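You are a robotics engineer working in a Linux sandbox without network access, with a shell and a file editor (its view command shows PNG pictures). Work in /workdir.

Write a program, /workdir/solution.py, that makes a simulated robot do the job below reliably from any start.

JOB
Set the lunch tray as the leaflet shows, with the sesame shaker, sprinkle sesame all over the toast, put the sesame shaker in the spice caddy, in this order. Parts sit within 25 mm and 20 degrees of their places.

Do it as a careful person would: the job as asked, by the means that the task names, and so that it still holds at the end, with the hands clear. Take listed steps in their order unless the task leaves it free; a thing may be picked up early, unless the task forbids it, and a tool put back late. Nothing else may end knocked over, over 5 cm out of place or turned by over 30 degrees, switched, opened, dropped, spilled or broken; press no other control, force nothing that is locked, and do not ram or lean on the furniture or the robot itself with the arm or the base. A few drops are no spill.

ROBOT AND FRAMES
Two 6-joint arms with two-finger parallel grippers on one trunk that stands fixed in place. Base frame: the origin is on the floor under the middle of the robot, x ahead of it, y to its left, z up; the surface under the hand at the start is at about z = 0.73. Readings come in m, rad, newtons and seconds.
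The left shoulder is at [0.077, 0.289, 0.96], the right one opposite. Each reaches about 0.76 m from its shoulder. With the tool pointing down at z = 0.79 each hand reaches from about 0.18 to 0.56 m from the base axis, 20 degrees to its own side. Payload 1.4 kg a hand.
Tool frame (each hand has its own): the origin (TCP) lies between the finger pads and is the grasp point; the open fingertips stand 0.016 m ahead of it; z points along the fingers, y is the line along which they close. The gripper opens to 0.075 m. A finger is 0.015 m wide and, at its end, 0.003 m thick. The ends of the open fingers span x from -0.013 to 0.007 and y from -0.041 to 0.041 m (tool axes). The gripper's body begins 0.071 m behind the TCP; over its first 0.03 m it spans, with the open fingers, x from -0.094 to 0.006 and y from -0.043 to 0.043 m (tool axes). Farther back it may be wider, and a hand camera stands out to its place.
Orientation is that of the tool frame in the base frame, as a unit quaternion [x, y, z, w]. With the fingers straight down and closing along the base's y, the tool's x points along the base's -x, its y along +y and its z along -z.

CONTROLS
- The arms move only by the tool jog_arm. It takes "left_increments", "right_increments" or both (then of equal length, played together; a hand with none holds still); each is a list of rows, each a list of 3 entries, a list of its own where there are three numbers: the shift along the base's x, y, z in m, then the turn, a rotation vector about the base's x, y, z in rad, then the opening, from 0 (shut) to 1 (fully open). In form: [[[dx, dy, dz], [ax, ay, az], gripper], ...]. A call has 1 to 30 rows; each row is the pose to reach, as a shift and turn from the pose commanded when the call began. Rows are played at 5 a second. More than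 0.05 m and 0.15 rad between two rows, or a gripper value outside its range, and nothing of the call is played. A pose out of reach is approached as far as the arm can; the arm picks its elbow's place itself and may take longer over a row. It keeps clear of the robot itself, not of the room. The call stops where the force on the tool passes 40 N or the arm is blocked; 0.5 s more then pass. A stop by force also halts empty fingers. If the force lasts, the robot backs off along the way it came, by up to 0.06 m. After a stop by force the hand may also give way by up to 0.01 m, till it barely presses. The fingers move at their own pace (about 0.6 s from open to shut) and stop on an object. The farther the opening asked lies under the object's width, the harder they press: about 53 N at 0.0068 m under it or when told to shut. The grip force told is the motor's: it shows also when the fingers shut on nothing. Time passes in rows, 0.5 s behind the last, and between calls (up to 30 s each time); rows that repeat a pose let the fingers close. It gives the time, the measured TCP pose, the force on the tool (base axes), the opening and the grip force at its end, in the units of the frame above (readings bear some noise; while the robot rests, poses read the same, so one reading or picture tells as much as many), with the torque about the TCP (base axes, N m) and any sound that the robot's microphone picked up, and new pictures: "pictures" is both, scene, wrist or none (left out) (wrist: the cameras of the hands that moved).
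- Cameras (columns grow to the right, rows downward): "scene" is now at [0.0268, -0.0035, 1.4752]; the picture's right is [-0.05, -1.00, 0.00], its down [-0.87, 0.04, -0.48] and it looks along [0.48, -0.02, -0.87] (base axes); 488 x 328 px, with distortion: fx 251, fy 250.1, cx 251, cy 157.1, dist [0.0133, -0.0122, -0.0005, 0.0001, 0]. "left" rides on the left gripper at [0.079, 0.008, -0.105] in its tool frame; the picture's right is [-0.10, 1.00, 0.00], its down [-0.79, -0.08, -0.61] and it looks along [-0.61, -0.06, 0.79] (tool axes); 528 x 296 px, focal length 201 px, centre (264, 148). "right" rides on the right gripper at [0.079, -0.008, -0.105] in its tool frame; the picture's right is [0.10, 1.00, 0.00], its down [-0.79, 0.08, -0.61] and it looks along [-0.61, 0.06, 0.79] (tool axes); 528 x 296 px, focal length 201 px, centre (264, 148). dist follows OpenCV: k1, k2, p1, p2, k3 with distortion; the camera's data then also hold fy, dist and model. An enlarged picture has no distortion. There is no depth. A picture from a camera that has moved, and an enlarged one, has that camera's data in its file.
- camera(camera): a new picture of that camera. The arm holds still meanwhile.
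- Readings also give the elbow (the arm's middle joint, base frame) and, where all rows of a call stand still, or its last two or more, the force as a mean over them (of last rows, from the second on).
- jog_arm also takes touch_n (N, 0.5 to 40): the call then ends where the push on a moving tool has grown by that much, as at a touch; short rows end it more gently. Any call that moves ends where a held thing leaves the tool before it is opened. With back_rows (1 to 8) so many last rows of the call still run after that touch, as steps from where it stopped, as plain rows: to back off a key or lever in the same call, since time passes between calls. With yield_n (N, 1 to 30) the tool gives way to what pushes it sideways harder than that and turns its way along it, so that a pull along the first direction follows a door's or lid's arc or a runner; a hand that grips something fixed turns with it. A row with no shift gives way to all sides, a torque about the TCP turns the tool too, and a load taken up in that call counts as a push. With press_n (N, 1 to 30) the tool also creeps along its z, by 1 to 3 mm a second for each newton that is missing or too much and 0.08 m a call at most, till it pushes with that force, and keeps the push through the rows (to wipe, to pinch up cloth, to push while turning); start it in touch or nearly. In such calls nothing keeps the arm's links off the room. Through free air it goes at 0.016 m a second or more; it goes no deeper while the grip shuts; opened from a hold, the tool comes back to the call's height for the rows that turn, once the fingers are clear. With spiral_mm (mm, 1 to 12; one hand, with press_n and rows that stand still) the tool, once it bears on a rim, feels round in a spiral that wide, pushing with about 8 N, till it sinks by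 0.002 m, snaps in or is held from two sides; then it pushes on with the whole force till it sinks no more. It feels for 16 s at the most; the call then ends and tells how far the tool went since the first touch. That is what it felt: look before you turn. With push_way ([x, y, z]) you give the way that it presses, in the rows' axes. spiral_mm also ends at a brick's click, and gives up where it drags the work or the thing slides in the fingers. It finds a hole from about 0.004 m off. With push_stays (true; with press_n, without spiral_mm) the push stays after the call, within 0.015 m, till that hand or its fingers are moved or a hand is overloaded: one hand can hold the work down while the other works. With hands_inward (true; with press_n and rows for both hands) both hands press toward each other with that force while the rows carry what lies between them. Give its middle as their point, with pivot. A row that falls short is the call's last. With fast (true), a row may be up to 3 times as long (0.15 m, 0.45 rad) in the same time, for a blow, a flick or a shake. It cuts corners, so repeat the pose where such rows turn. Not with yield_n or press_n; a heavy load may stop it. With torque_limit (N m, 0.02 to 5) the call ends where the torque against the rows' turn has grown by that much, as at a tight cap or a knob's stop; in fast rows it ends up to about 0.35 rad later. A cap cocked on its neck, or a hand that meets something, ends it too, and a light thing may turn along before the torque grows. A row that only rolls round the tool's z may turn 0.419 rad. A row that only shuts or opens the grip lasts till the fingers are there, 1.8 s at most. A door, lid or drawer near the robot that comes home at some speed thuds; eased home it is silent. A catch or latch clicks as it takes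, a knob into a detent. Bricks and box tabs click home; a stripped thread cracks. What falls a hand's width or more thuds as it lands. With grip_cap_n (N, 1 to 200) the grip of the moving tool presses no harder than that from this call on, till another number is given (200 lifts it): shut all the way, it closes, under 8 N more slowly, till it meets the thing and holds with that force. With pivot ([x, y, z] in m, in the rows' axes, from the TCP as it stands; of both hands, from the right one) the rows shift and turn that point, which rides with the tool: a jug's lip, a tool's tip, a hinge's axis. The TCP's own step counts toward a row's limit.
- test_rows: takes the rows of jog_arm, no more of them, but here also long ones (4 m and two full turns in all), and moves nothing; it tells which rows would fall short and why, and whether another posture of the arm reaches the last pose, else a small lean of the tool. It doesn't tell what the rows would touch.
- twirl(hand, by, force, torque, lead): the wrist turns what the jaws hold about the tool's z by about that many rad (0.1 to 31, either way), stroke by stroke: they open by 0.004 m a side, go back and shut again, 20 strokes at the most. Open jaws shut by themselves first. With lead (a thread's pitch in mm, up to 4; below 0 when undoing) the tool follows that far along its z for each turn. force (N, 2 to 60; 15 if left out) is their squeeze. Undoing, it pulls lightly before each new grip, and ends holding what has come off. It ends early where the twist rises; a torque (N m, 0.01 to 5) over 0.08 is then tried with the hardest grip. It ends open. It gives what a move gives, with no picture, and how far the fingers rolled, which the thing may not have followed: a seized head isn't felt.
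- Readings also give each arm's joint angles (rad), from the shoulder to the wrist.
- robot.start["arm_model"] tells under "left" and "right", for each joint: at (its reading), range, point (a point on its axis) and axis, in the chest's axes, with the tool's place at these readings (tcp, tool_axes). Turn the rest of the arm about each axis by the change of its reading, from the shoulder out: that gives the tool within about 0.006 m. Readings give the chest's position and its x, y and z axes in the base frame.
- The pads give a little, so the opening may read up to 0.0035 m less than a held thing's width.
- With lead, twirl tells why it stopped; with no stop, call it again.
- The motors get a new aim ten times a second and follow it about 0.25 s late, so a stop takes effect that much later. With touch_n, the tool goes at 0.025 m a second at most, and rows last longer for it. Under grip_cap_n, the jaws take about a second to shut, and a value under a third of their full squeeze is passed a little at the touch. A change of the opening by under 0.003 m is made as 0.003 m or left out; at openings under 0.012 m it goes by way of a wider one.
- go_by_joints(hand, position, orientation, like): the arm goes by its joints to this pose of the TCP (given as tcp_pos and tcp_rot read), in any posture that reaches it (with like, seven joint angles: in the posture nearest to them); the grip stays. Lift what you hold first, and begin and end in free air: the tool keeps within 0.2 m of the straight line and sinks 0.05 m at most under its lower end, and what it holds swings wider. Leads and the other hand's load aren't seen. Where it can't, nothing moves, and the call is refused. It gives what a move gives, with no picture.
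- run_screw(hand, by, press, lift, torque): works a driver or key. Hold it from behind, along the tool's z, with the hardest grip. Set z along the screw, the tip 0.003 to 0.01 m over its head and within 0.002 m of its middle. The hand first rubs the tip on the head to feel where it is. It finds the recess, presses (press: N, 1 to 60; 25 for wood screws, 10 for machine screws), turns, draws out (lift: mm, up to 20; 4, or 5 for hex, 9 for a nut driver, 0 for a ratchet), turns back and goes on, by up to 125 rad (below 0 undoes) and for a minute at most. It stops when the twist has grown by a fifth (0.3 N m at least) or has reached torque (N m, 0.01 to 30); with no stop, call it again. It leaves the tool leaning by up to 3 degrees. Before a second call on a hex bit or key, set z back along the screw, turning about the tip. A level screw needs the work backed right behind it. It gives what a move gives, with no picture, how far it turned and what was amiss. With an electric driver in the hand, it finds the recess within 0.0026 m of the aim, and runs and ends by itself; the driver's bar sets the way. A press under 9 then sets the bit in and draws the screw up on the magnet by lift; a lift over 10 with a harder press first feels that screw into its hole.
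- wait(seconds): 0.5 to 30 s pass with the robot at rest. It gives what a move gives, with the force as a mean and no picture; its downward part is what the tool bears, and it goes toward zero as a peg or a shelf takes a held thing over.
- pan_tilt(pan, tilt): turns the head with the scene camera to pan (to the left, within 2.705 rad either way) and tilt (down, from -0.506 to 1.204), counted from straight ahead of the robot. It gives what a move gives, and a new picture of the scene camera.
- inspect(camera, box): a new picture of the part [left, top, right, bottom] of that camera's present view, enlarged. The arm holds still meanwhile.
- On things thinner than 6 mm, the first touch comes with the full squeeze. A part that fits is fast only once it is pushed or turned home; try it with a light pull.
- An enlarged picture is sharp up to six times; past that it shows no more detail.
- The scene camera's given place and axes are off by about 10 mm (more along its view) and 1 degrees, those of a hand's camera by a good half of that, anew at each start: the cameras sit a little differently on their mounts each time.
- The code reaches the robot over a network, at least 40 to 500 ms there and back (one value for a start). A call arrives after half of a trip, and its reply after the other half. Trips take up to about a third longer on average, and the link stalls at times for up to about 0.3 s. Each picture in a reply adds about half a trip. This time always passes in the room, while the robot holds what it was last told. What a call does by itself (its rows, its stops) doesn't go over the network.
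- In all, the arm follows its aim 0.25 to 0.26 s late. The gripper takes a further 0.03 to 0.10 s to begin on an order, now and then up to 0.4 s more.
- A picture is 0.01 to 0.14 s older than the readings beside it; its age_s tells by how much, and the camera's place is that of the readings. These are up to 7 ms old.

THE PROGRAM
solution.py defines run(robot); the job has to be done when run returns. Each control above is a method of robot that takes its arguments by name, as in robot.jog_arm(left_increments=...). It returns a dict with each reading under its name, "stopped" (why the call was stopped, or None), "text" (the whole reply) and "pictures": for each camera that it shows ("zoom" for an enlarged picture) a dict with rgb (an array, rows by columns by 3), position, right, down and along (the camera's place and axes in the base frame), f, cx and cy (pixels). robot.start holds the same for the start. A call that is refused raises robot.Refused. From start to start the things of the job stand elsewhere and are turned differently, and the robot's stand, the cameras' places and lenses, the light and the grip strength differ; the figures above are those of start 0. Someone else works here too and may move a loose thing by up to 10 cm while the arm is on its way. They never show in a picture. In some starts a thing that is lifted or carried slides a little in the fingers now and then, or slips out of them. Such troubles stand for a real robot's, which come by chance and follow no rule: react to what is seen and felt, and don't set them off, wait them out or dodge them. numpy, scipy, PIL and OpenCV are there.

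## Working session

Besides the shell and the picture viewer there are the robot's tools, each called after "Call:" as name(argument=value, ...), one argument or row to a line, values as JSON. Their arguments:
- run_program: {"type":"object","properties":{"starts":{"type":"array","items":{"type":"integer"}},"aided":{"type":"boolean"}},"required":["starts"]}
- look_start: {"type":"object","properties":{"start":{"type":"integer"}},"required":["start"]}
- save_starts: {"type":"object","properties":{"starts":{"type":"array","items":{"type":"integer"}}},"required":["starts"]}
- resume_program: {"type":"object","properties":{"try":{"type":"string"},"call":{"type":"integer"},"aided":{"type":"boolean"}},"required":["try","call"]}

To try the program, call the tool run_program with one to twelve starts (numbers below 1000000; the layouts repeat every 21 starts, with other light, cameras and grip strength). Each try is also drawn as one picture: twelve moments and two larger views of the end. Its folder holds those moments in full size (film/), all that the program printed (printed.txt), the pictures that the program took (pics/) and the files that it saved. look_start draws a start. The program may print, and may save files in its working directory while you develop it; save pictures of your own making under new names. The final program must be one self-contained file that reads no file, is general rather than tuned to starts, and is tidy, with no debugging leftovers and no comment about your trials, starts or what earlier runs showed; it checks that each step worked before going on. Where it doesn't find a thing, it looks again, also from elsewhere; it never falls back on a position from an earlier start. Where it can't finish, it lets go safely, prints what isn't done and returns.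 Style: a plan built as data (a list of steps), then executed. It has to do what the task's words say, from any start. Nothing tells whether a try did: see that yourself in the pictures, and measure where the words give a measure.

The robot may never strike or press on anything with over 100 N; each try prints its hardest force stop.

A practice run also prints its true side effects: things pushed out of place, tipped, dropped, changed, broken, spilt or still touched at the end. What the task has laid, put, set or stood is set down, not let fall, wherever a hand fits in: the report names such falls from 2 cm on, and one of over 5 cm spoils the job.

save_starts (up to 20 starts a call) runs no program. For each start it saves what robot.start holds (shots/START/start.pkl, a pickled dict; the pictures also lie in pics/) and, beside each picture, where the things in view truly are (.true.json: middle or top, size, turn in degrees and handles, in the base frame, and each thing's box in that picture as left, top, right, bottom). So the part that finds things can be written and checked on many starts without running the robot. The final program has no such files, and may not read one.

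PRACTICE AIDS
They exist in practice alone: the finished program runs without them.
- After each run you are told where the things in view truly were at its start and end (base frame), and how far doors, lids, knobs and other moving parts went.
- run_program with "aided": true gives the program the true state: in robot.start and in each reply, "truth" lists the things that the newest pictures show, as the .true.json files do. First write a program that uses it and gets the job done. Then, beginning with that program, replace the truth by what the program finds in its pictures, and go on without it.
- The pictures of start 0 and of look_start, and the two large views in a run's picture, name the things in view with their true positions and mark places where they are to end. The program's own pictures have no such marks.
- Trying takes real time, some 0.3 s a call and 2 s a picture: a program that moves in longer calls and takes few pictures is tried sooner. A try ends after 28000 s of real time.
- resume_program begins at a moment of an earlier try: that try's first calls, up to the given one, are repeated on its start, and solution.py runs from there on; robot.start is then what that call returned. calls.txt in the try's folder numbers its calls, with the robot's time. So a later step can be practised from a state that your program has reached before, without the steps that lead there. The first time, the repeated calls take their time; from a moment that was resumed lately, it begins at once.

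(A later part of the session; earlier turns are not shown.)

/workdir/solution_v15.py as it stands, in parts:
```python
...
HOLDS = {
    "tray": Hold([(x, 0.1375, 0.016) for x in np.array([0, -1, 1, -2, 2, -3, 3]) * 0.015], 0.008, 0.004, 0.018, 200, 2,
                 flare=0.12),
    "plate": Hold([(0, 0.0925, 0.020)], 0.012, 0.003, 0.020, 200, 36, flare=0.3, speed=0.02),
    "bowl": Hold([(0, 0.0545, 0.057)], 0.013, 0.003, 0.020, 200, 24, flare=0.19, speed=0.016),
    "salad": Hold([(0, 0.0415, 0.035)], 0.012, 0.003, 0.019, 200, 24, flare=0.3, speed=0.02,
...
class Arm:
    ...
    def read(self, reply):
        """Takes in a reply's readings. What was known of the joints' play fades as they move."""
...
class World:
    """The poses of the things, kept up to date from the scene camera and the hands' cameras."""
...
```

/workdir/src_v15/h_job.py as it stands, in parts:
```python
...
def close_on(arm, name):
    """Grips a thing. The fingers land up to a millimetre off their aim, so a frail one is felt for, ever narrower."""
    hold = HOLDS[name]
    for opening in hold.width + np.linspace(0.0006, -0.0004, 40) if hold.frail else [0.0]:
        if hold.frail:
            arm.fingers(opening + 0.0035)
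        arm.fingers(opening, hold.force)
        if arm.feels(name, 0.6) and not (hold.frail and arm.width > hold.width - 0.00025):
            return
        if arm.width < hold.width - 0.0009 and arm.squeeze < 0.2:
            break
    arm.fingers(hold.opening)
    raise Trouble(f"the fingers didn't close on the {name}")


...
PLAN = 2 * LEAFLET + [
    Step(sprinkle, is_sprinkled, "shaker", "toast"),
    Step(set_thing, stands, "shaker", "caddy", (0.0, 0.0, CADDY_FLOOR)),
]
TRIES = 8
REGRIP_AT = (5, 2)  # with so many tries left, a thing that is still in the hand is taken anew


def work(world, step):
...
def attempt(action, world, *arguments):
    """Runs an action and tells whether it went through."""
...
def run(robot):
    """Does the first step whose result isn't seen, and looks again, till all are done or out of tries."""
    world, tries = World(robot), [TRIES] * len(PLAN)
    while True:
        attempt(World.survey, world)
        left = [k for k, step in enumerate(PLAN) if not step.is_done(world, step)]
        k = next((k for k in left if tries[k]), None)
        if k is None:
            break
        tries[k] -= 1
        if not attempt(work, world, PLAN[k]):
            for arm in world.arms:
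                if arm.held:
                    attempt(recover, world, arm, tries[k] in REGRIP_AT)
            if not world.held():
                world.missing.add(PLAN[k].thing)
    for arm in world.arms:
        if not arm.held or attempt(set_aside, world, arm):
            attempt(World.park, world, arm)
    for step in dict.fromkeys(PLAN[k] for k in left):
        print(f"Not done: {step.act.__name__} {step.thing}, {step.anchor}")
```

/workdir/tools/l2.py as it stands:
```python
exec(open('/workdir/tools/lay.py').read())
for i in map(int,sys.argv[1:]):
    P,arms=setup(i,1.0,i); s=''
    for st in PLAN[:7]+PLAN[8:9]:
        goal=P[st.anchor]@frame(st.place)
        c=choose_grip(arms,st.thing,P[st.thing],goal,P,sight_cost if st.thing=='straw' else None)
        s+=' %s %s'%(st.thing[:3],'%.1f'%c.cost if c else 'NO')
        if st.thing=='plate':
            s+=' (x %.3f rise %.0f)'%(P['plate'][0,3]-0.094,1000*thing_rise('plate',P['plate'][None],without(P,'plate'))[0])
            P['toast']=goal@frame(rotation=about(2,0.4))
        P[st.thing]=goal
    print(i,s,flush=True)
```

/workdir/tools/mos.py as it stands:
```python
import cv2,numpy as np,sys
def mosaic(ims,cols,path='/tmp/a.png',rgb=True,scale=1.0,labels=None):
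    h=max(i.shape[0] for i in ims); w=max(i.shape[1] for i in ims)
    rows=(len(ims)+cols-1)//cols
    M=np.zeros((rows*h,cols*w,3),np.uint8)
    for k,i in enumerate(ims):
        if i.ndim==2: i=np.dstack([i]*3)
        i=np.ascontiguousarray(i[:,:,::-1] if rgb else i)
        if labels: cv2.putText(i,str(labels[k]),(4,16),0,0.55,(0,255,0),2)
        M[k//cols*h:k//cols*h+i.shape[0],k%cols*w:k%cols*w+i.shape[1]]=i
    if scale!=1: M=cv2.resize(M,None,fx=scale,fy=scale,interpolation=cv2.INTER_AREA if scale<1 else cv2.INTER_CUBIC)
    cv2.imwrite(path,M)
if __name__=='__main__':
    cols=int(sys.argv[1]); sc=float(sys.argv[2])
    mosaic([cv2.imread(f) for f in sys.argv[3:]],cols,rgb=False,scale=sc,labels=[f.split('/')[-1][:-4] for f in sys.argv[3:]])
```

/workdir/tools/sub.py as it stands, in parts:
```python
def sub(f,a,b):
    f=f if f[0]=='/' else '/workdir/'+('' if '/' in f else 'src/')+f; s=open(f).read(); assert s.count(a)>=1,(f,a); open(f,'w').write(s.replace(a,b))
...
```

Call:
resume_program(
  try="075_start194",
  call=186,
  aided=true,
)

```text
start 194: the program ran to its end; ended at 419 s after 18 calls; force stops 0; side effects: ln straw is still touched; picture: runs/079_start194/film.png
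truly, at the start (base frame, m): lunch tray middle [0.289, 0.044, 0.738], turned -89.0 degrees; toast plate middle [0.257, 0.406, 0.74], turned -82.0 degrees; goulash bowl middle [0.229, -0.494, 0.758], turned 50.0 degrees; sprout salad dish middle [0.348, -0.239, 0.747], turned -93.0 degrees; small milk pack middle [0.34, -0.366, 0.766], turned -95.0 degrees; mandarin middle [0.237, -0.237, 0.75], turned 108.0 degrees; grape jelly cup middle [0.607, -0.288, 0.747], turned -149.0 degrees; school spoon middle [0.47, -0.318, 0.746], turned -97.0 degrees; drinking straw middle [0.5, -0.074, 0.797], turned -80.0 degrees; honey toast middle [0.257, 0.405, 0.743]; caddy top [0.448, 0.423, 0.735], turned -123.0 degrees; straw holder middle [0.499, -0.074, 0.747], turned -80.0 degrees; spoon rest middle [0.471, -0.311, 0.736], turned -97.0 degrees; spice caddy middle [0.448, 0.423, 0.741], turned -123.0 degrees; school lunch leaflet middle [0.674, 0.002, 0.863], turned -90.0 degrees
truly, at the end (base frame, m): lunch tray middle [0.289, 0.044, 0.738], turned -89.0 degrees; toast plate middle [0.256, 0.113, 0.744], turned -118.0 degrees; goulash bowl middle [0.265, -0.062, 0.762], turned 48.0 degrees; sprout salad dish middle [0.37, 0.021, 0.751], turned -90.0 degrees; small milk pack middle [0.38, -0.09, 0.77], turned -90.0 degrees; mandarin middle [0.237, -0.237, 0.75], turned 108.0 degrees; school spoon middle [0.47, -0.318, 0.746], turned -97.0 degrees; drinking straw middle [0.502, -0.072, 0.798], turned -82.0 degrees; sesame shaker middle [0.518, 0.268, 0.773], turned -99.0 degrees; honey toast middle [0.256, 0.113, 0.747]; caddy top [0.448, 0.423, 0.735], turned -123.0 degrees; straw holder middle [0.501, -0.073, 0.747], turned -80.0 degrees; school lunch leaflet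 middle [0.674, 0.002, 0.863], turned -90.0 degrees; spoon rest middle [0.471, -0.311, 0.736], turned -97.0 degrees
[0.5059, -0.0751, 0.8439] [0.924, -0.368, 0.091, 0.057] 0.0259
start [('drinking', [0.5, -0.074, 0.797], 0), ('straw ho', [0.499, -0.074, 0.747], 0)]
z [('drinking', [0.5, -0.074, 0.797], 0), ('straw ho', [0.499, -0.074, 0.747], 0)]
0.018 0.1 [2.9, 2.9, -0.2] ["right joints allow a turn about the tool's z of: [0.873, -0.175]"]
18.0 [('drinking', [0.5, -0.074, 0.797], 0), ('straw ho', [0.499, -0.074, 0.747], 0)]
0.0101 0.1 [-3.5, -2.8, -0.3] ["right joints allow a turn about the tool's z of: [0.873, -0.175]"]
10.1 [('drinking', [0.5, -0.073, 0.798], 1), ('straw ho', [0.499, -0.074, 0.747], 0)]
0.0061 1.1 [-0.4, -0.2, 1.2] ["right joints allow a turn about the tool's z of: [0.873, -0.175]"]
6.6 [('drinking', [0.502, -0.072, 0.798], 1), ('straw ho', [0.501, -0.073, 0.747], 0)]
0.0101 0.0 [0.2, 0.1, 0.4] ["right joints allow a turn about the tool's z of: [0.873, -0.175]"]
10.1 [('drinking', [0.501, -0.072, 0.798], 0), ('straw ho', [0.501, -0.073, 0.747], 0)]
0.0065 0.2 [-0.2, 0.3, 1.0] ["right joints allow a turn about the tool's z of: [0.873, -0.175]"]
6.2 [('drinking', [0.501, -0.072, 0.798], 1), ('straw ho', [0.501, -0.073, 0.747], 0)]
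0.0086 0.0 [-0.1, -0.7, 1.0] ["right joints allow a turn about the tool's z of: [0.873, -0.175]"]
9.5 [('drinking', [0.501, -0.073, 0.798], 0), ('straw ho', [0.501, -0.073, 0.747], 0)]
0.0058 0.6 [1.5, 0.1, 1.2] ["right joints allow a turn about the tool's z of: [0.873, -0.175]"]
5.8 [('drinking', [0.502, -0.072, 0.798], 0), ('straw ho', [0.501, -0.073, 0.747], 0)]
```

```bash
cd /workdir; python3 tools/mos.py 3 1.0 $(ls runs/079_start194/pics/*.png | grep -v "_scene" | tail -10)
```

```text
(no output)
```

View /tmp/a.png

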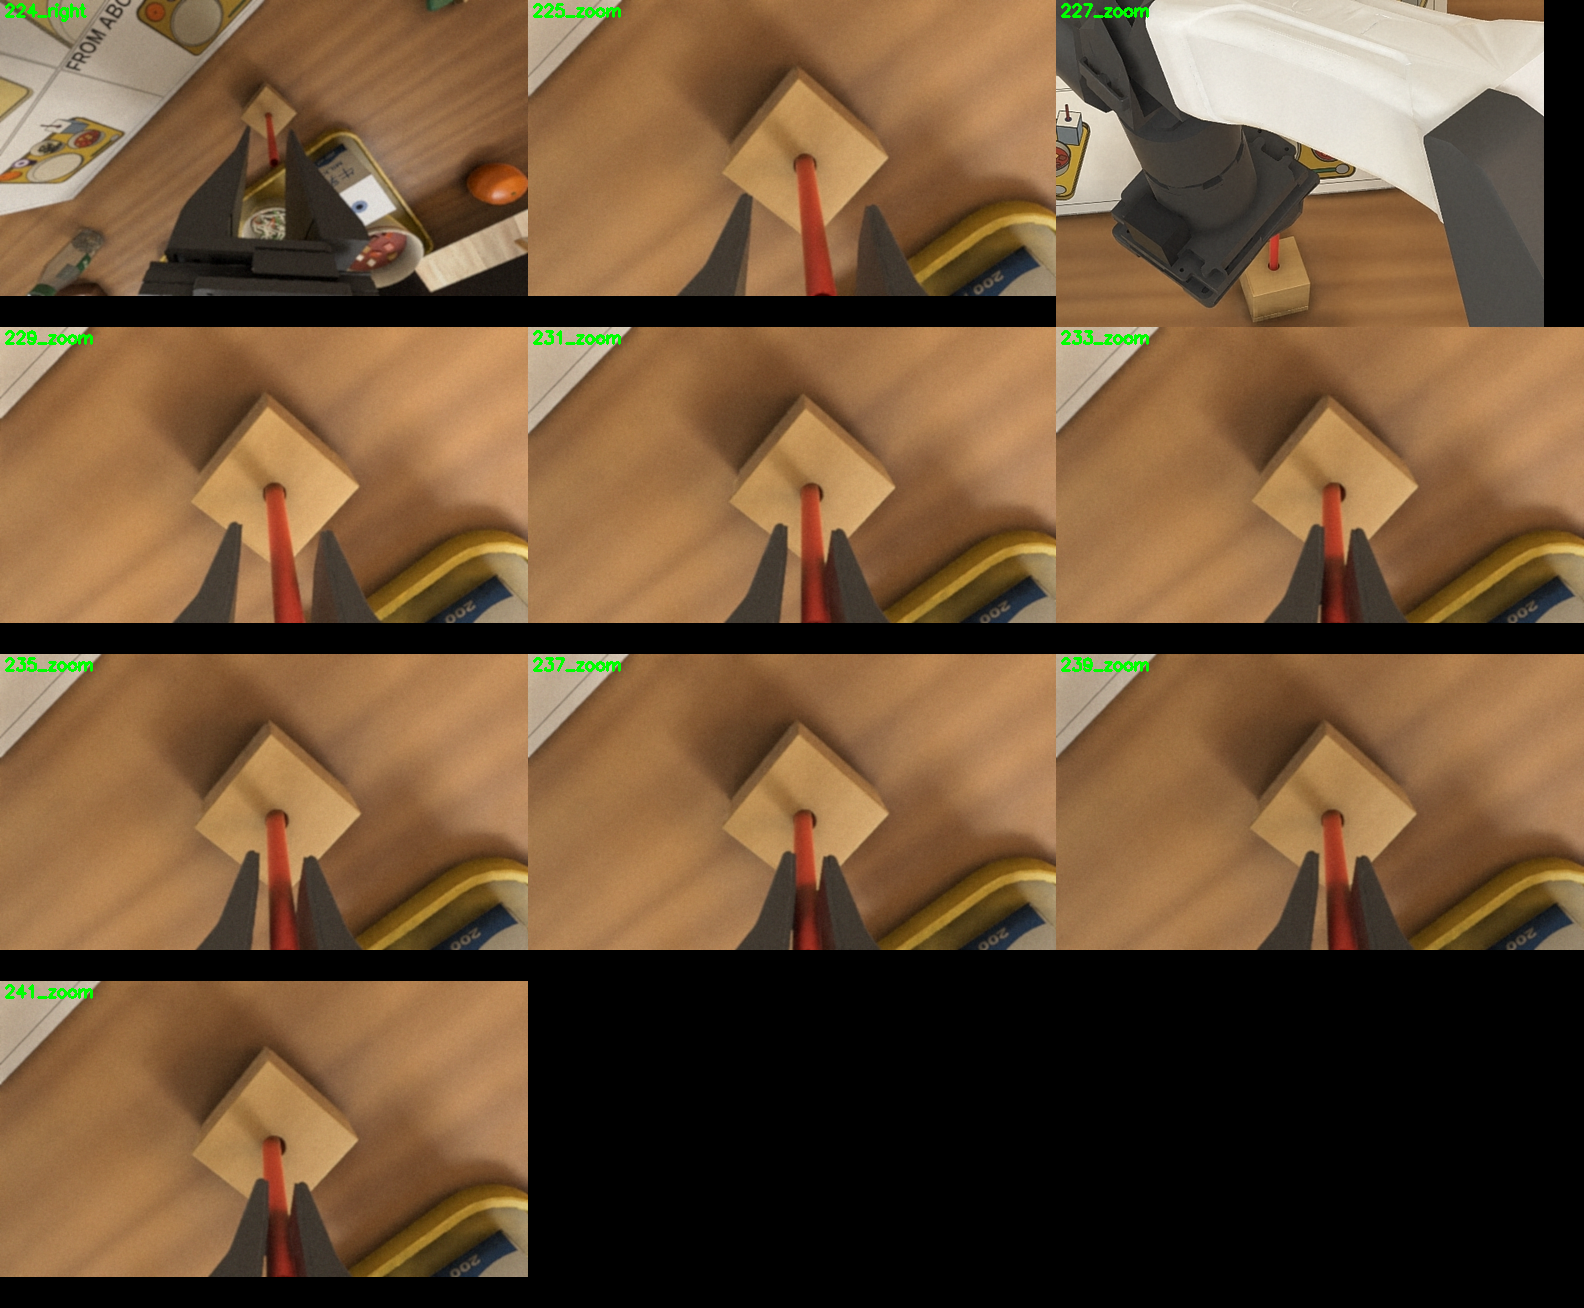

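```bash
cd /workdir; cat > solution.py <<'E'
def run(robot):
    for o in (0.0101,):
        r=robot.jog_arm(right_increments=[[[0,0,0],[0,0,0],o/0.075]]*2,grip_cap_n=200)
        print(r['right_width'],r['right_grip_force'],r['right_force'])
E
```

```text
(no output)
```

Call:
resume_program(
  try="075_start194",
  call=186,
)

```text
start 194: the program ran to its end; ended at 403 s after 1 calls; force stops 0; side effects: none; picture: runs/080_start194/film.png
truly, at the start (base frame, m): lunch tray middle [0.289, 0.044, 0.738], turned -89.0 degrees; toast plate middle [0.257, 0.406, 0.74], turned -82.0 degrees; goulash bowl middle [0.229, -0.494, 0.758], turned 50.0 degrees; sprout salad dish middle [0.348, -0.239, 0.747], turned -93.0 degrees; small milk pack middle [0.34, -0.366, 0.766], turned -95.0 degrees; mandarin middle [0.237, -0.237, 0.75], turned 108.0 degrees; grape jelly cup middle [0.607, -0.288, 0.747], turned -149.0 degrees; school spoon middle [0.47, -0.318, 0.746], turned -97.0 degrees; drinking straw middle [0.5, -0.074, 0.797], turned -80.0 degrees; honey toast middle [0.257, 0.405, 0.743]; caddy top [0.448, 0.423, 0.735], turned -123.0 degrees; straw holder middle [0.499, -0.074, 0.747], turned -80.0 degrees; spoon rest middle [0.471, -0.311, 0.736], turned -97.0 degrees; spice caddy middle [0.448, 0.423, 0.741], turned -123.0 degrees; school lunch leaflet middle [0.674, 0.002, 0.863], turned -90.0 degrees
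truly, at the end (base frame, m): lunch tray middle [0.289, 0.044, 0.738], turned -89.0 degrees; toast plate middle [0.256, 0.113, 0.744], turned -118.0 degrees; goulash bowl middle [0.265, -0.062, 0.762], turned 48.0 degrees; sprout salad dish middle [0.37, 0.021, 0.751], turned -90.0 degrees; small milk pack middle [0.38, -0.09, 0.77], turned -90.0 degrees; mandarin middle [0.237, -0.237, 0.75], turned 108.0 degrees; school spoon middle [0.47, -0.318, 0.746], turned -97.0 degrees; drinking straw middle [0.5, -0.074, 0.797], turned -80.0 degrees; sesame shaker middle [0.518, 0.268, 0.773], turned -99.0 degrees; honey toast middle [0.256, 0.113, 0.747]; caddy top [0.448, 0.423, 0.735], turned -123.0 degrees; straw holder middle [0.499, -0.074, 0.747], turned -80.0 degrees; school lunch leaflet middle [0.674, 0.002, 0.863], turned -90.0 degrees; spoon rest middle [0.471, -0.311, 0.736], turned -97.0 degrees
0.0101 0.1 [3.0, 2.7, -0.4]
```

```bash
cd /workdir; cat > solution.py <<'E'
def run(robot):
    for o in (0.0101,0.0066):
        r=robot.jog_arm(right_increments=[[[0,0,0],[0,0,0],o/0.075]]*2,grip_cap_n=200)
        print(r['right_width'],r['right_grip_force'],r['right_force'])
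    robot.inspect(camera='right',box=[176,60,352,160])
E
```

```text
(no output)
```

Call:
resume_program(
  try="075_start194",
  call=186,
)

```text
start 194: the program ran to its end; ended at 406 s after 3 calls; force stops 0; side effects: ln straw broken; ln straw is still touched; picture: runs/081_start194/film.png
truly, at the start (base frame, m): lunch tray middle [0.289, 0.044, 0.738], turned -89.0 degrees; toast plate middle [0.257, 0.406, 0.74], turned -82.0 degrees; goulash bowl middle [0.229, -0.494, 0.758], turned 50.0 degrees; sprout salad dish middle [0.348, -0.239, 0.747], turned -93.0 degrees; small milk pack middle [0.34, -0.366, 0.766], turned -95.0 degrees; mandarin middle [0.237, -0.237, 0.75], turned 108.0 degrees; grape jelly cup middle [0.607, -0.288, 0.747], turned -149.0 degrees; school spoon middle [0.47, -0.318, 0.746], turned -97.0 degrees; drinking straw middle [0.5, -0.074, 0.797], turned -80.0 degrees; honey toast middle [0.257, 0.405, 0.743]; caddy top [0.448, 0.423, 0.735], turned -123.0 degrees; straw holder middle [0.499, -0.074, 0.747], turned -80.0 degrees; spoon rest middle [0.471, -0.311, 0.736], turned -97.0 degrees; spice caddy middle [0.448, 0.423, 0.741], turned -123.0 degrees; school lunch leaflet middle [0.674, 0.002, 0.863], turned -90.0 degrees
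truly, at the end (base frame, m): lunch tray middle [0.289, 0.044, 0.738], turned -89.0 degrees; toast plate middle [0.256, 0.113, 0.744], turned -118.0 degrees; goulash bowl middle [0.265, -0.062, 0.762], turned 48.0 degrees; sprout salad dish middle [0.37, 0.021, 0.751], turned -90.0 degrees; small milk pack middle [0.38, -0.09, 0.77], turned -90.0 degrees; mandarin middle [0.237, -0.237, 0.75], turned 108.0 degrees; school spoon middle [0.47, -0.318, 0.746], turned -97.0 degrees; drinking straw middle [0.501, -0.072, 0.798], turned -89.0 degrees; sesame shaker middle [0.518, 0.268, 0.773], turned -99.0 degrees; honey toast middle [0.256, 0.113, 0.747]; caddy top [0.448, 0.423, 0.735], turned -123.0 degrees; straw holder middle [0.503, -0.071, 0.747], turned -81.0 degrees; school lunch leaflet middle [0.674, 0.002, 0.863], turned -90.0 degrees; spoon rest middle [0.471, -0.311, 0.736], turned -97.0 degrees
0.0101 0.1 [3.0, 2.7, -0.4]
0.0065 0.0 [1.7, 1.7, 1.1]
```

```bash
cd /workdir; cat > dev/x_straw.py <<'E'
import numpy as np
from scipy.spatial.transform import Rotation
def run(robot):
    R=Rotation.from_quat(robot.start['right_tcp_rot']).as_matrix(); y=R[:,1]*[1,1,0]
    def f(o,cap=200,d=0.0):
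        r=robot.jog_arm(right_increments=[[(d*y).tolist(),[0,0,0],o/0.075]]*(4 if d else 2),grip_cap_n=cap); return r['right_width']*1000,r['right_grip_force']
    for trial in range(N):
        if trial: f(0.026); f(0.026,d=(-1)**trial*(0.004+0.001*(trial%3)))
        out=[]; ok=False
        for o in LADDER:
            f(o+0.0035,CAP); b=f(o,CAP); out.append('%.1f/%.1f'%b)
            if b[1]>=0.5 and b[0]<6.0: ok=True; break
            if b[0]<5.1 and b[1]<0.2: break
        print(trial,ok,' '.join(out))
        if not ok: break
E
(cat dev/x_straw.py; echo "N=14; CAP=200; LADDER=0.006+np.linspace(0.0006,-0.0004,20)") > solution.py
```

```text
(no output)
```

Call:
resume_program(
  try="079_start194",
  call=204,
)

```text
start 194: the program ran to its end; ended at 629 s after 140 calls; force stops 0; side effects: ln straw broken; picture: runs/082_start194/film.png
truly, at the start (base frame, m): lunch tray middle [0.289, 0.044, 0.738], turned -89.0 degrees; toast plate middle [0.257, 0.406, 0.74], turned -82.0 degrees; goulash bowl middle [0.229, -0.494, 0.758], turned 50.0 degrees; sprout salad dish middle [0.348, -0.239, 0.747], turned -93.0 degrees; small milk pack middle [0.34, -0.366, 0.766], turned -95.0 degrees; mandarin middle [0.237, -0.237, 0.75], turned 108.0 degrees; grape jelly cup middle [0.607, -0.288, 0.747], turned -149.0 degrees; school spoon middle [0.47, -0.318, 0.746], turned -97.0 degrees; drinking straw middle [0.5, -0.074, 0.797], turned -80.0 degrees; honey toast middle [0.257, 0.405, 0.743]; caddy top [0.448, 0.423, 0.735], turned -123.0 degrees; straw holder middle [0.499, -0.074, 0.747], turned -80.0 degrees; spoon rest middle [0.471, -0.311, 0.736], turned -97.0 degrees; spice caddy middle [0.448, 0.423, 0.741], turned -123.0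 degrees; school lunch leaflet middle [0.674, 0.002, 0.863], turned -90.0 degrees
truly, at the end (base frame, m): lunch tray middle [0.289, 0.044, 0.738], turned -89.0 degrees; toast plate middle [0.256, 0.113, 0.744], turned -118.0 degrees; goulash bowl middle [0.265, -0.062, 0.762], turned 48.0 degrees; sprout salad dish middle [0.37, 0.021, 0.751], turned -90.0 degrees; small milk pack middle [0.38, -0.09, 0.77], turned -90.0 degrees; mandarin middle [0.237, -0.237, 0.75], turned 108.0 degrees; school spoon middle [0.47, -0.318, 0.746], turned -97.0 degrees; drinking straw middle [0.504, -0.069, 0.797], turned -79.0 degrees; sesame shaker middle [0.518, 0.268, 0.773], turned -99.0 degrees; honey toast middle [0.256, 0.113, 0.747]; caddy top [0.448, 0.423, 0.735], turned -123.0 degrees; straw holder middle [0.509, -0.073, 0.747], turned -80.0 degrees; school lunch leaflet middle [0.674, 0.002, 0.863], turned -90.0 degrees; spoon rest middle [0.471, -0.311, 0.736], turned -97.0 degrees
0 True 7.2/0.0 5.8/1.2
1 True 7.6/0.0 5.8/1.2
2 True 6.1/0.3 6.5/0.0 5.8/0.8
3 True 6.8/0.0 6.8/0.0 6.5/0.7 5.8/0.6
4 True 7.6/0.0 6.8/0.1 7.6/0.1 7.6/0.1 5.8/0.6
5 True 6.1/0.6 6.8/0.0 6.1/0.5 6.5/0.4 6.5/0.0 6.1/0.1 5.8/0.7
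6 True 6.8/0.1 7.6/0.0 5.8/0.9
7 True 6.8/0.4 6.8/0.0 5.8/0.6
8 True 6.1/0.5 7.2/0.1 7.2/0.1 5.8/0.0 6.5/0.0 6.5/0.1 5.8/1.1
9 True 6.8/0.1 6.1/0.3 5.8/0.7
10 True 7.2/0.0 6.5/0.1 6.5/0.4 6.5/0.1 6.1/0.0 6.8/0.1 7.2/0.0 5.4/1.4
11 False 6.5/0.0 6.5/0.1 7.6/0.0 6.8/0.1 5.8/0.1 5.8/0.0 6.5/0.1 6.5/0.1 5.4/0.1 5.4/0.1 5.8/0.2 5.0/0.0
```

```bash
cd /workdir; (cat dev/x_straw.py; echo "N=10; CAP=200; LADDER=0.006+np.r_[np.geomspace(0.011,0.0009,10),np.linspace(0.0006,-0.0004,20)]") > solution.py
```

```text
(no output)
```

Call:
resume_program(
  try="075_start194",
  call=186,
)

```text
start 194: the program ran to its end; ended at 855 s after 312 calls; force stops 0; side effects: ln straw is still touched; picture: runs/083_start194/film.png
truly, at the start (base frame, m): lunch tray middle [0.289, 0.044, 0.738], turned -89.0 degrees; toast plate middle [0.257, 0.406, 0.74], turned -82.0 degrees; goulash bowl middle [0.229, -0.494, 0.758], turned 50.0 degrees; sprout salad dish middle [0.348, -0.239, 0.747], turned -93.0 degrees; small milk pack middle [0.34, -0.366, 0.766], turned -95.0 degrees; mandarin middle [0.237, -0.237, 0.75], turned 108.0 degrees; grape jelly cup middle [0.607, -0.288, 0.747], turned -149.0 degrees; school spoon middle [0.47, -0.318, 0.746], turned -97.0 degrees; drinking straw middle [0.5, -0.074, 0.797], turned -80.0 degrees; honey toast middle [0.257, 0.405, 0.743]; caddy top [0.448, 0.423, 0.735], turned -123.0 degrees; straw holder middle [0.499, -0.074, 0.747], turned -80.0 degrees; spoon rest middle [0.471, -0.311, 0.736], turned -97.0 degrees; spice caddy middle [0.448, 0.423, 0.741], turned -123.0 degrees; school lunch leaflet middle [0.674, 0.002, 0.863], turned -90.0 degrees
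truly, at the end (base frame, m): lunch tray middle [0.289, 0.044, 0.738], turned -89.0 degrees; toast plate middle [0.256, 0.113, 0.744], turned -118.0 degrees; goulash bowl middle [0.265, -0.062, 0.762], turned 48.0 degrees; sprout salad dish middle [0.37, 0.021, 0.751], turned -90.0 degrees; small milk pack middle [0.38, -0.09, 0.77], turned -90.0 degrees; mandarin middle [0.237, -0.237, 0.75], turned 108.0 degrees; school spoon middle [0.47, -0.318, 0.746], turned -97.0 degrees; drinking straw middle [0.501, -0.069, 0.798], turned -92.0 degrees; sesame shaker middle [0.518, 0.268, 0.773], turned -99.0 degrees; honey toast middle [0.256, 0.113, 0.747]; caddy top [0.448, 0.423, 0.735], turned -123.0 degrees; straw holder middle [0.502, -0.071, 0.747], turned -77.0 degrees; school lunch leaflet middle [0.674, 0.002, 0.863], turned -90.0 degrees; spoon rest middle [0.471, -0.311, 0.736], turned -97.0 degrees
0 True 17.3/0.0 14.0/0.1 14.0/0.1 11.2/0.0 10.1/0.0 8.3/0.0 8.3/0.0 7.9/0.0 7.6/0.0 6.1/0.1 6.5/0.1 5.8/1.2
1 True 16.6/0.0 13.7/0.0 12.6/0.1 10.8/0.1 9.4/0.1 8.6/0.1 8.6/0.1 7.6/0.0 6.5/0.1 6.8/0.0 7.6/0.1 6.5/0.1 6.1/0.5 5.8/0.3 6.5/0.1 5.8/0.5
2 True 16.9/0.0 14.0/0.1 11.9/0.1 10.8/0.1 10.1/0.0 9.7/0.2 7.6/0.1 6.8/0.1 7.9/0.0 7.6/0.0 7.2/0.1 6.5/0.5 5.8/0.2 5.8/0.3 6.1/0.1 6.8/0.1 5.8/0.6
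3 True 16.6/0.1 13.7/0.1 12.6/0.0 10.4/0.1 9.0/0.1 7.9/0.0 7.9/0.0 7.6/0.0 7.2/0.2 7.6/0.0 6.8/0.0 6.8/0.1 5.8/0.4 7.2/0.0 6.5/0.1 6.5/0.0 6.1/0.0 6.1/0.7 5.4/1.1
4 True 16.6/0.0 13.7/0.0 12.6/0.0 10.4/0.1 9.0/0.1 9.4/0.0 9.0/0.1 7.6/0.0 6.5/1.0 6.5/0.0 6.1/0.1 5.8/0.5
5 True 16.9/0.0 13.7/0.0 13.0/0.1 10.8/0.0 9.4/0.1 9.0/0.1 7.9/0.2 8.3/0.0 6.8/0.3 6.5/0.2 6.8/0.1 6.8/0.1 6.8/0.0 6.5/0.0 5.8/2.0
6 True 16.6/0.1 13.7/0.1 12.6/0.2 10.8/0.1 9.4/0.1 8.6/0.1 7.6/0.0 6.8/0.0 7.9/0.1 6.1/0.6 6.1/0.8 6.1/0.0 5.8/0.7
7 True 16.9/0.0 14.0/0.0 11.9/0.0 10.8/0.1 10.1/0.0 9.7/0.1 7.6/0.1 6.8/0.0 6.5/0.3 7.2/0.2 6.5/1.6 7.6/0.0 5.8/0.4 6.8/0.1 5.8/1.4
8 True 16.9/0.0 13.7/0.1 13.0/0.1 10.8/0.0 9.4/0.1 8.6/0.0 7.6/0.1 6.8/0.1 6.8/0.1 7.6/0.1 6.1/0.7 6.1/0.0 5.8/1.4
9 True 16.9/0.0 13.7/0.0 13.0/0.0 10.8/0.1 9.4/0.1 9.0/0.0 7.6/0.0 7.6/0.1 8.3/0.0 6.1/0.1 6.1/0.0 6.1/0.0 6.5/0.1 6.5/0.1 5.8/0.7
```

```bash
cd /workdir; for d in runs/07[2-5]_start*; do echo "${d##*/} $(tail -1 $d/calls.txt | cut -d' ' -f1,2) $(grep -c -E '^(Trouble|Slip)' $d/printed.txt)"; done | sort -k3 -n | tail -14; sed -n 1,8p src/a_base.py; grep -n "clock" src/*.py
```

```text
075_start167 463 996.3 0
074_start186 528 998.9 0
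074_start173 480 1031.5 0
075_start202 511 1033.0 2
074_start169 504 1040.0 1
074_start176 457 1043.5 0
074_start174 537 1056.8 0
074_start182 637 1177.4 2
075_start208 643 1192.0 2
075_start194 597 1244.8 3
074_start179 567 1246.5 2
074_start178 651 1307.6 2
074_start183 539 1319.7 2
075_start195 3177 9205.5 40
"""Sets a school lunch tray as its leaflet shows, sprinkles sesame on the toast and stows the shaker.

The job is the list PLAN at the end of the file. Before each step the scene camera finds all things anew, and a step
counts as done only once its result is seen. While an arm works, its own camera corrects the arm's readings and the
poses of the things near it or in its fingers.
"""
import gc
import re
```

```bash
cd /workdir; for d in runs/0[5-7]?_start*; do [ -f $d/printed.txt ] && echo "$(grep -c -E '^(Trouble|Slip)' $d/printed.txt) $(grep -c 'Not done' $d/printed.txt) ${d##*/} $(tail -1 $d/calls.txt | cut -d' ' -f2)"; done | sort -n | tail -14
python3 - <<'E'
exec(open('/workdir/tools/sub.py').read())
f='/workdir/src/h_job.py'
sub(f,'''    """Grips a thing. The fingers land up to a millimetre off their aim, so a frail one is felt for, ever narrower."""
    hold = HOLDS[name]
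    for opening in hold.width + np.linspace(0.0006, -0.0004, 40) if hold.frail else [0.0]:
''','''    """Grips a thing. A frail one is nudged to the middle and then felt for, as the fingers land a little off their aim."""
    hold = HOLDS[name]
    gaps = np.r_[np.geomspace(0.008, 0.0009, 9), np.linspace(0.0006, -0.0004, 40)]
    for opening in hold.width + gaps if hold.frail else [0.0]:
''')
sub(f,'''    """Grips a thing. A frail one is nudged to the middle and then felt for, as the fingers land a little off their aim."""''','''    """Grips a thing. A frail one is nudged to the middle, then felt for, since the fingers land a bit off their aim."""''')
sub(f,'''REGRIP_AT = (5, 2)  # with so many tries left, a thing that is still in the hand is taken anew
''','''REGRIP_AT = (5, 2)  # with so many tries left, a thing that is still in the hand is taken anew
PATIENCE = 10       # after so many failed tries in all, each step gets one last try
''')
sub(f,'''    world, tries = World(robot), [TRIES] * len(PLAN)
''','''    world, tries, failures = World(robot), [TRIES] * len(PLAN), 0
''')
sub(f,'''        if not attempt(work, world, PLAN[k]):
''','''        if not attempt(work, world, PLAN[k]):
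            failures += 1
            if failures == PATIENCE:
                tries = [min(count, 1) for count in tries]
''')
E
tools/build.sh; awk 'length>120' solution.py; diff solution_v15.py solution.py; python3 tools/l2.py 2>/dev/null | head -30
```

```text
7 1 057_start3 703.8
7 1 057_start78 661.7
8 1 053_start6 1095.0
11 1 053_start1 1651.7
16 2 060_start149 2258.9
32 2 060_start158 1339.9
36 0 052_start144 926.7
36 0 052_start6 952.1
38 0 052_start1 905.3
38 0 052_start12 916.2
38 0 052_start3 986.6
40 2 075_start195 9205.5
68 3 060_start152 1004.1
177 11 052_start5 408.2
2263 solution.py
1815c1815
<     """Grips a thing. The fingers land up to a millimetre off their aim, so a frail one is felt for, ever narrower."""
---
>     """Grips a thing. A frail one is nudged to the middle, then felt for, since the fingers land a bit off their aim."""
1817c1817,1818
<     for opening in hold.width + np.linspace(0.0006, -0.0004, 40) if hold.frail else [0.0]:
---
>     gaps = np.r_[np.geomspace(0.008, 0.0009, 9), np.linspace(0.0006, -0.0004, 40)]
>     for opening in hold.width + gaps if hold.frail else [0.0]:
2199a2201
> PATIENCE = 10       # after so many failed tries in all, each step gets one last try
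2240c2242
<     world, tries = World(robot), [TRIES] * len(PLAN)
---
>     world, tries, failures = World(robot), [TRIES] * len(PLAN), 0
2248a2251,2253
>             failures += 1
>             if failures == PATIENCE:
>                 tries = [min(count, 1) for count in tries]
```

```bash
cd /workdir; cp -r src src_v16; cp solution.py solution_v16.py
```

```text
(no output)
```

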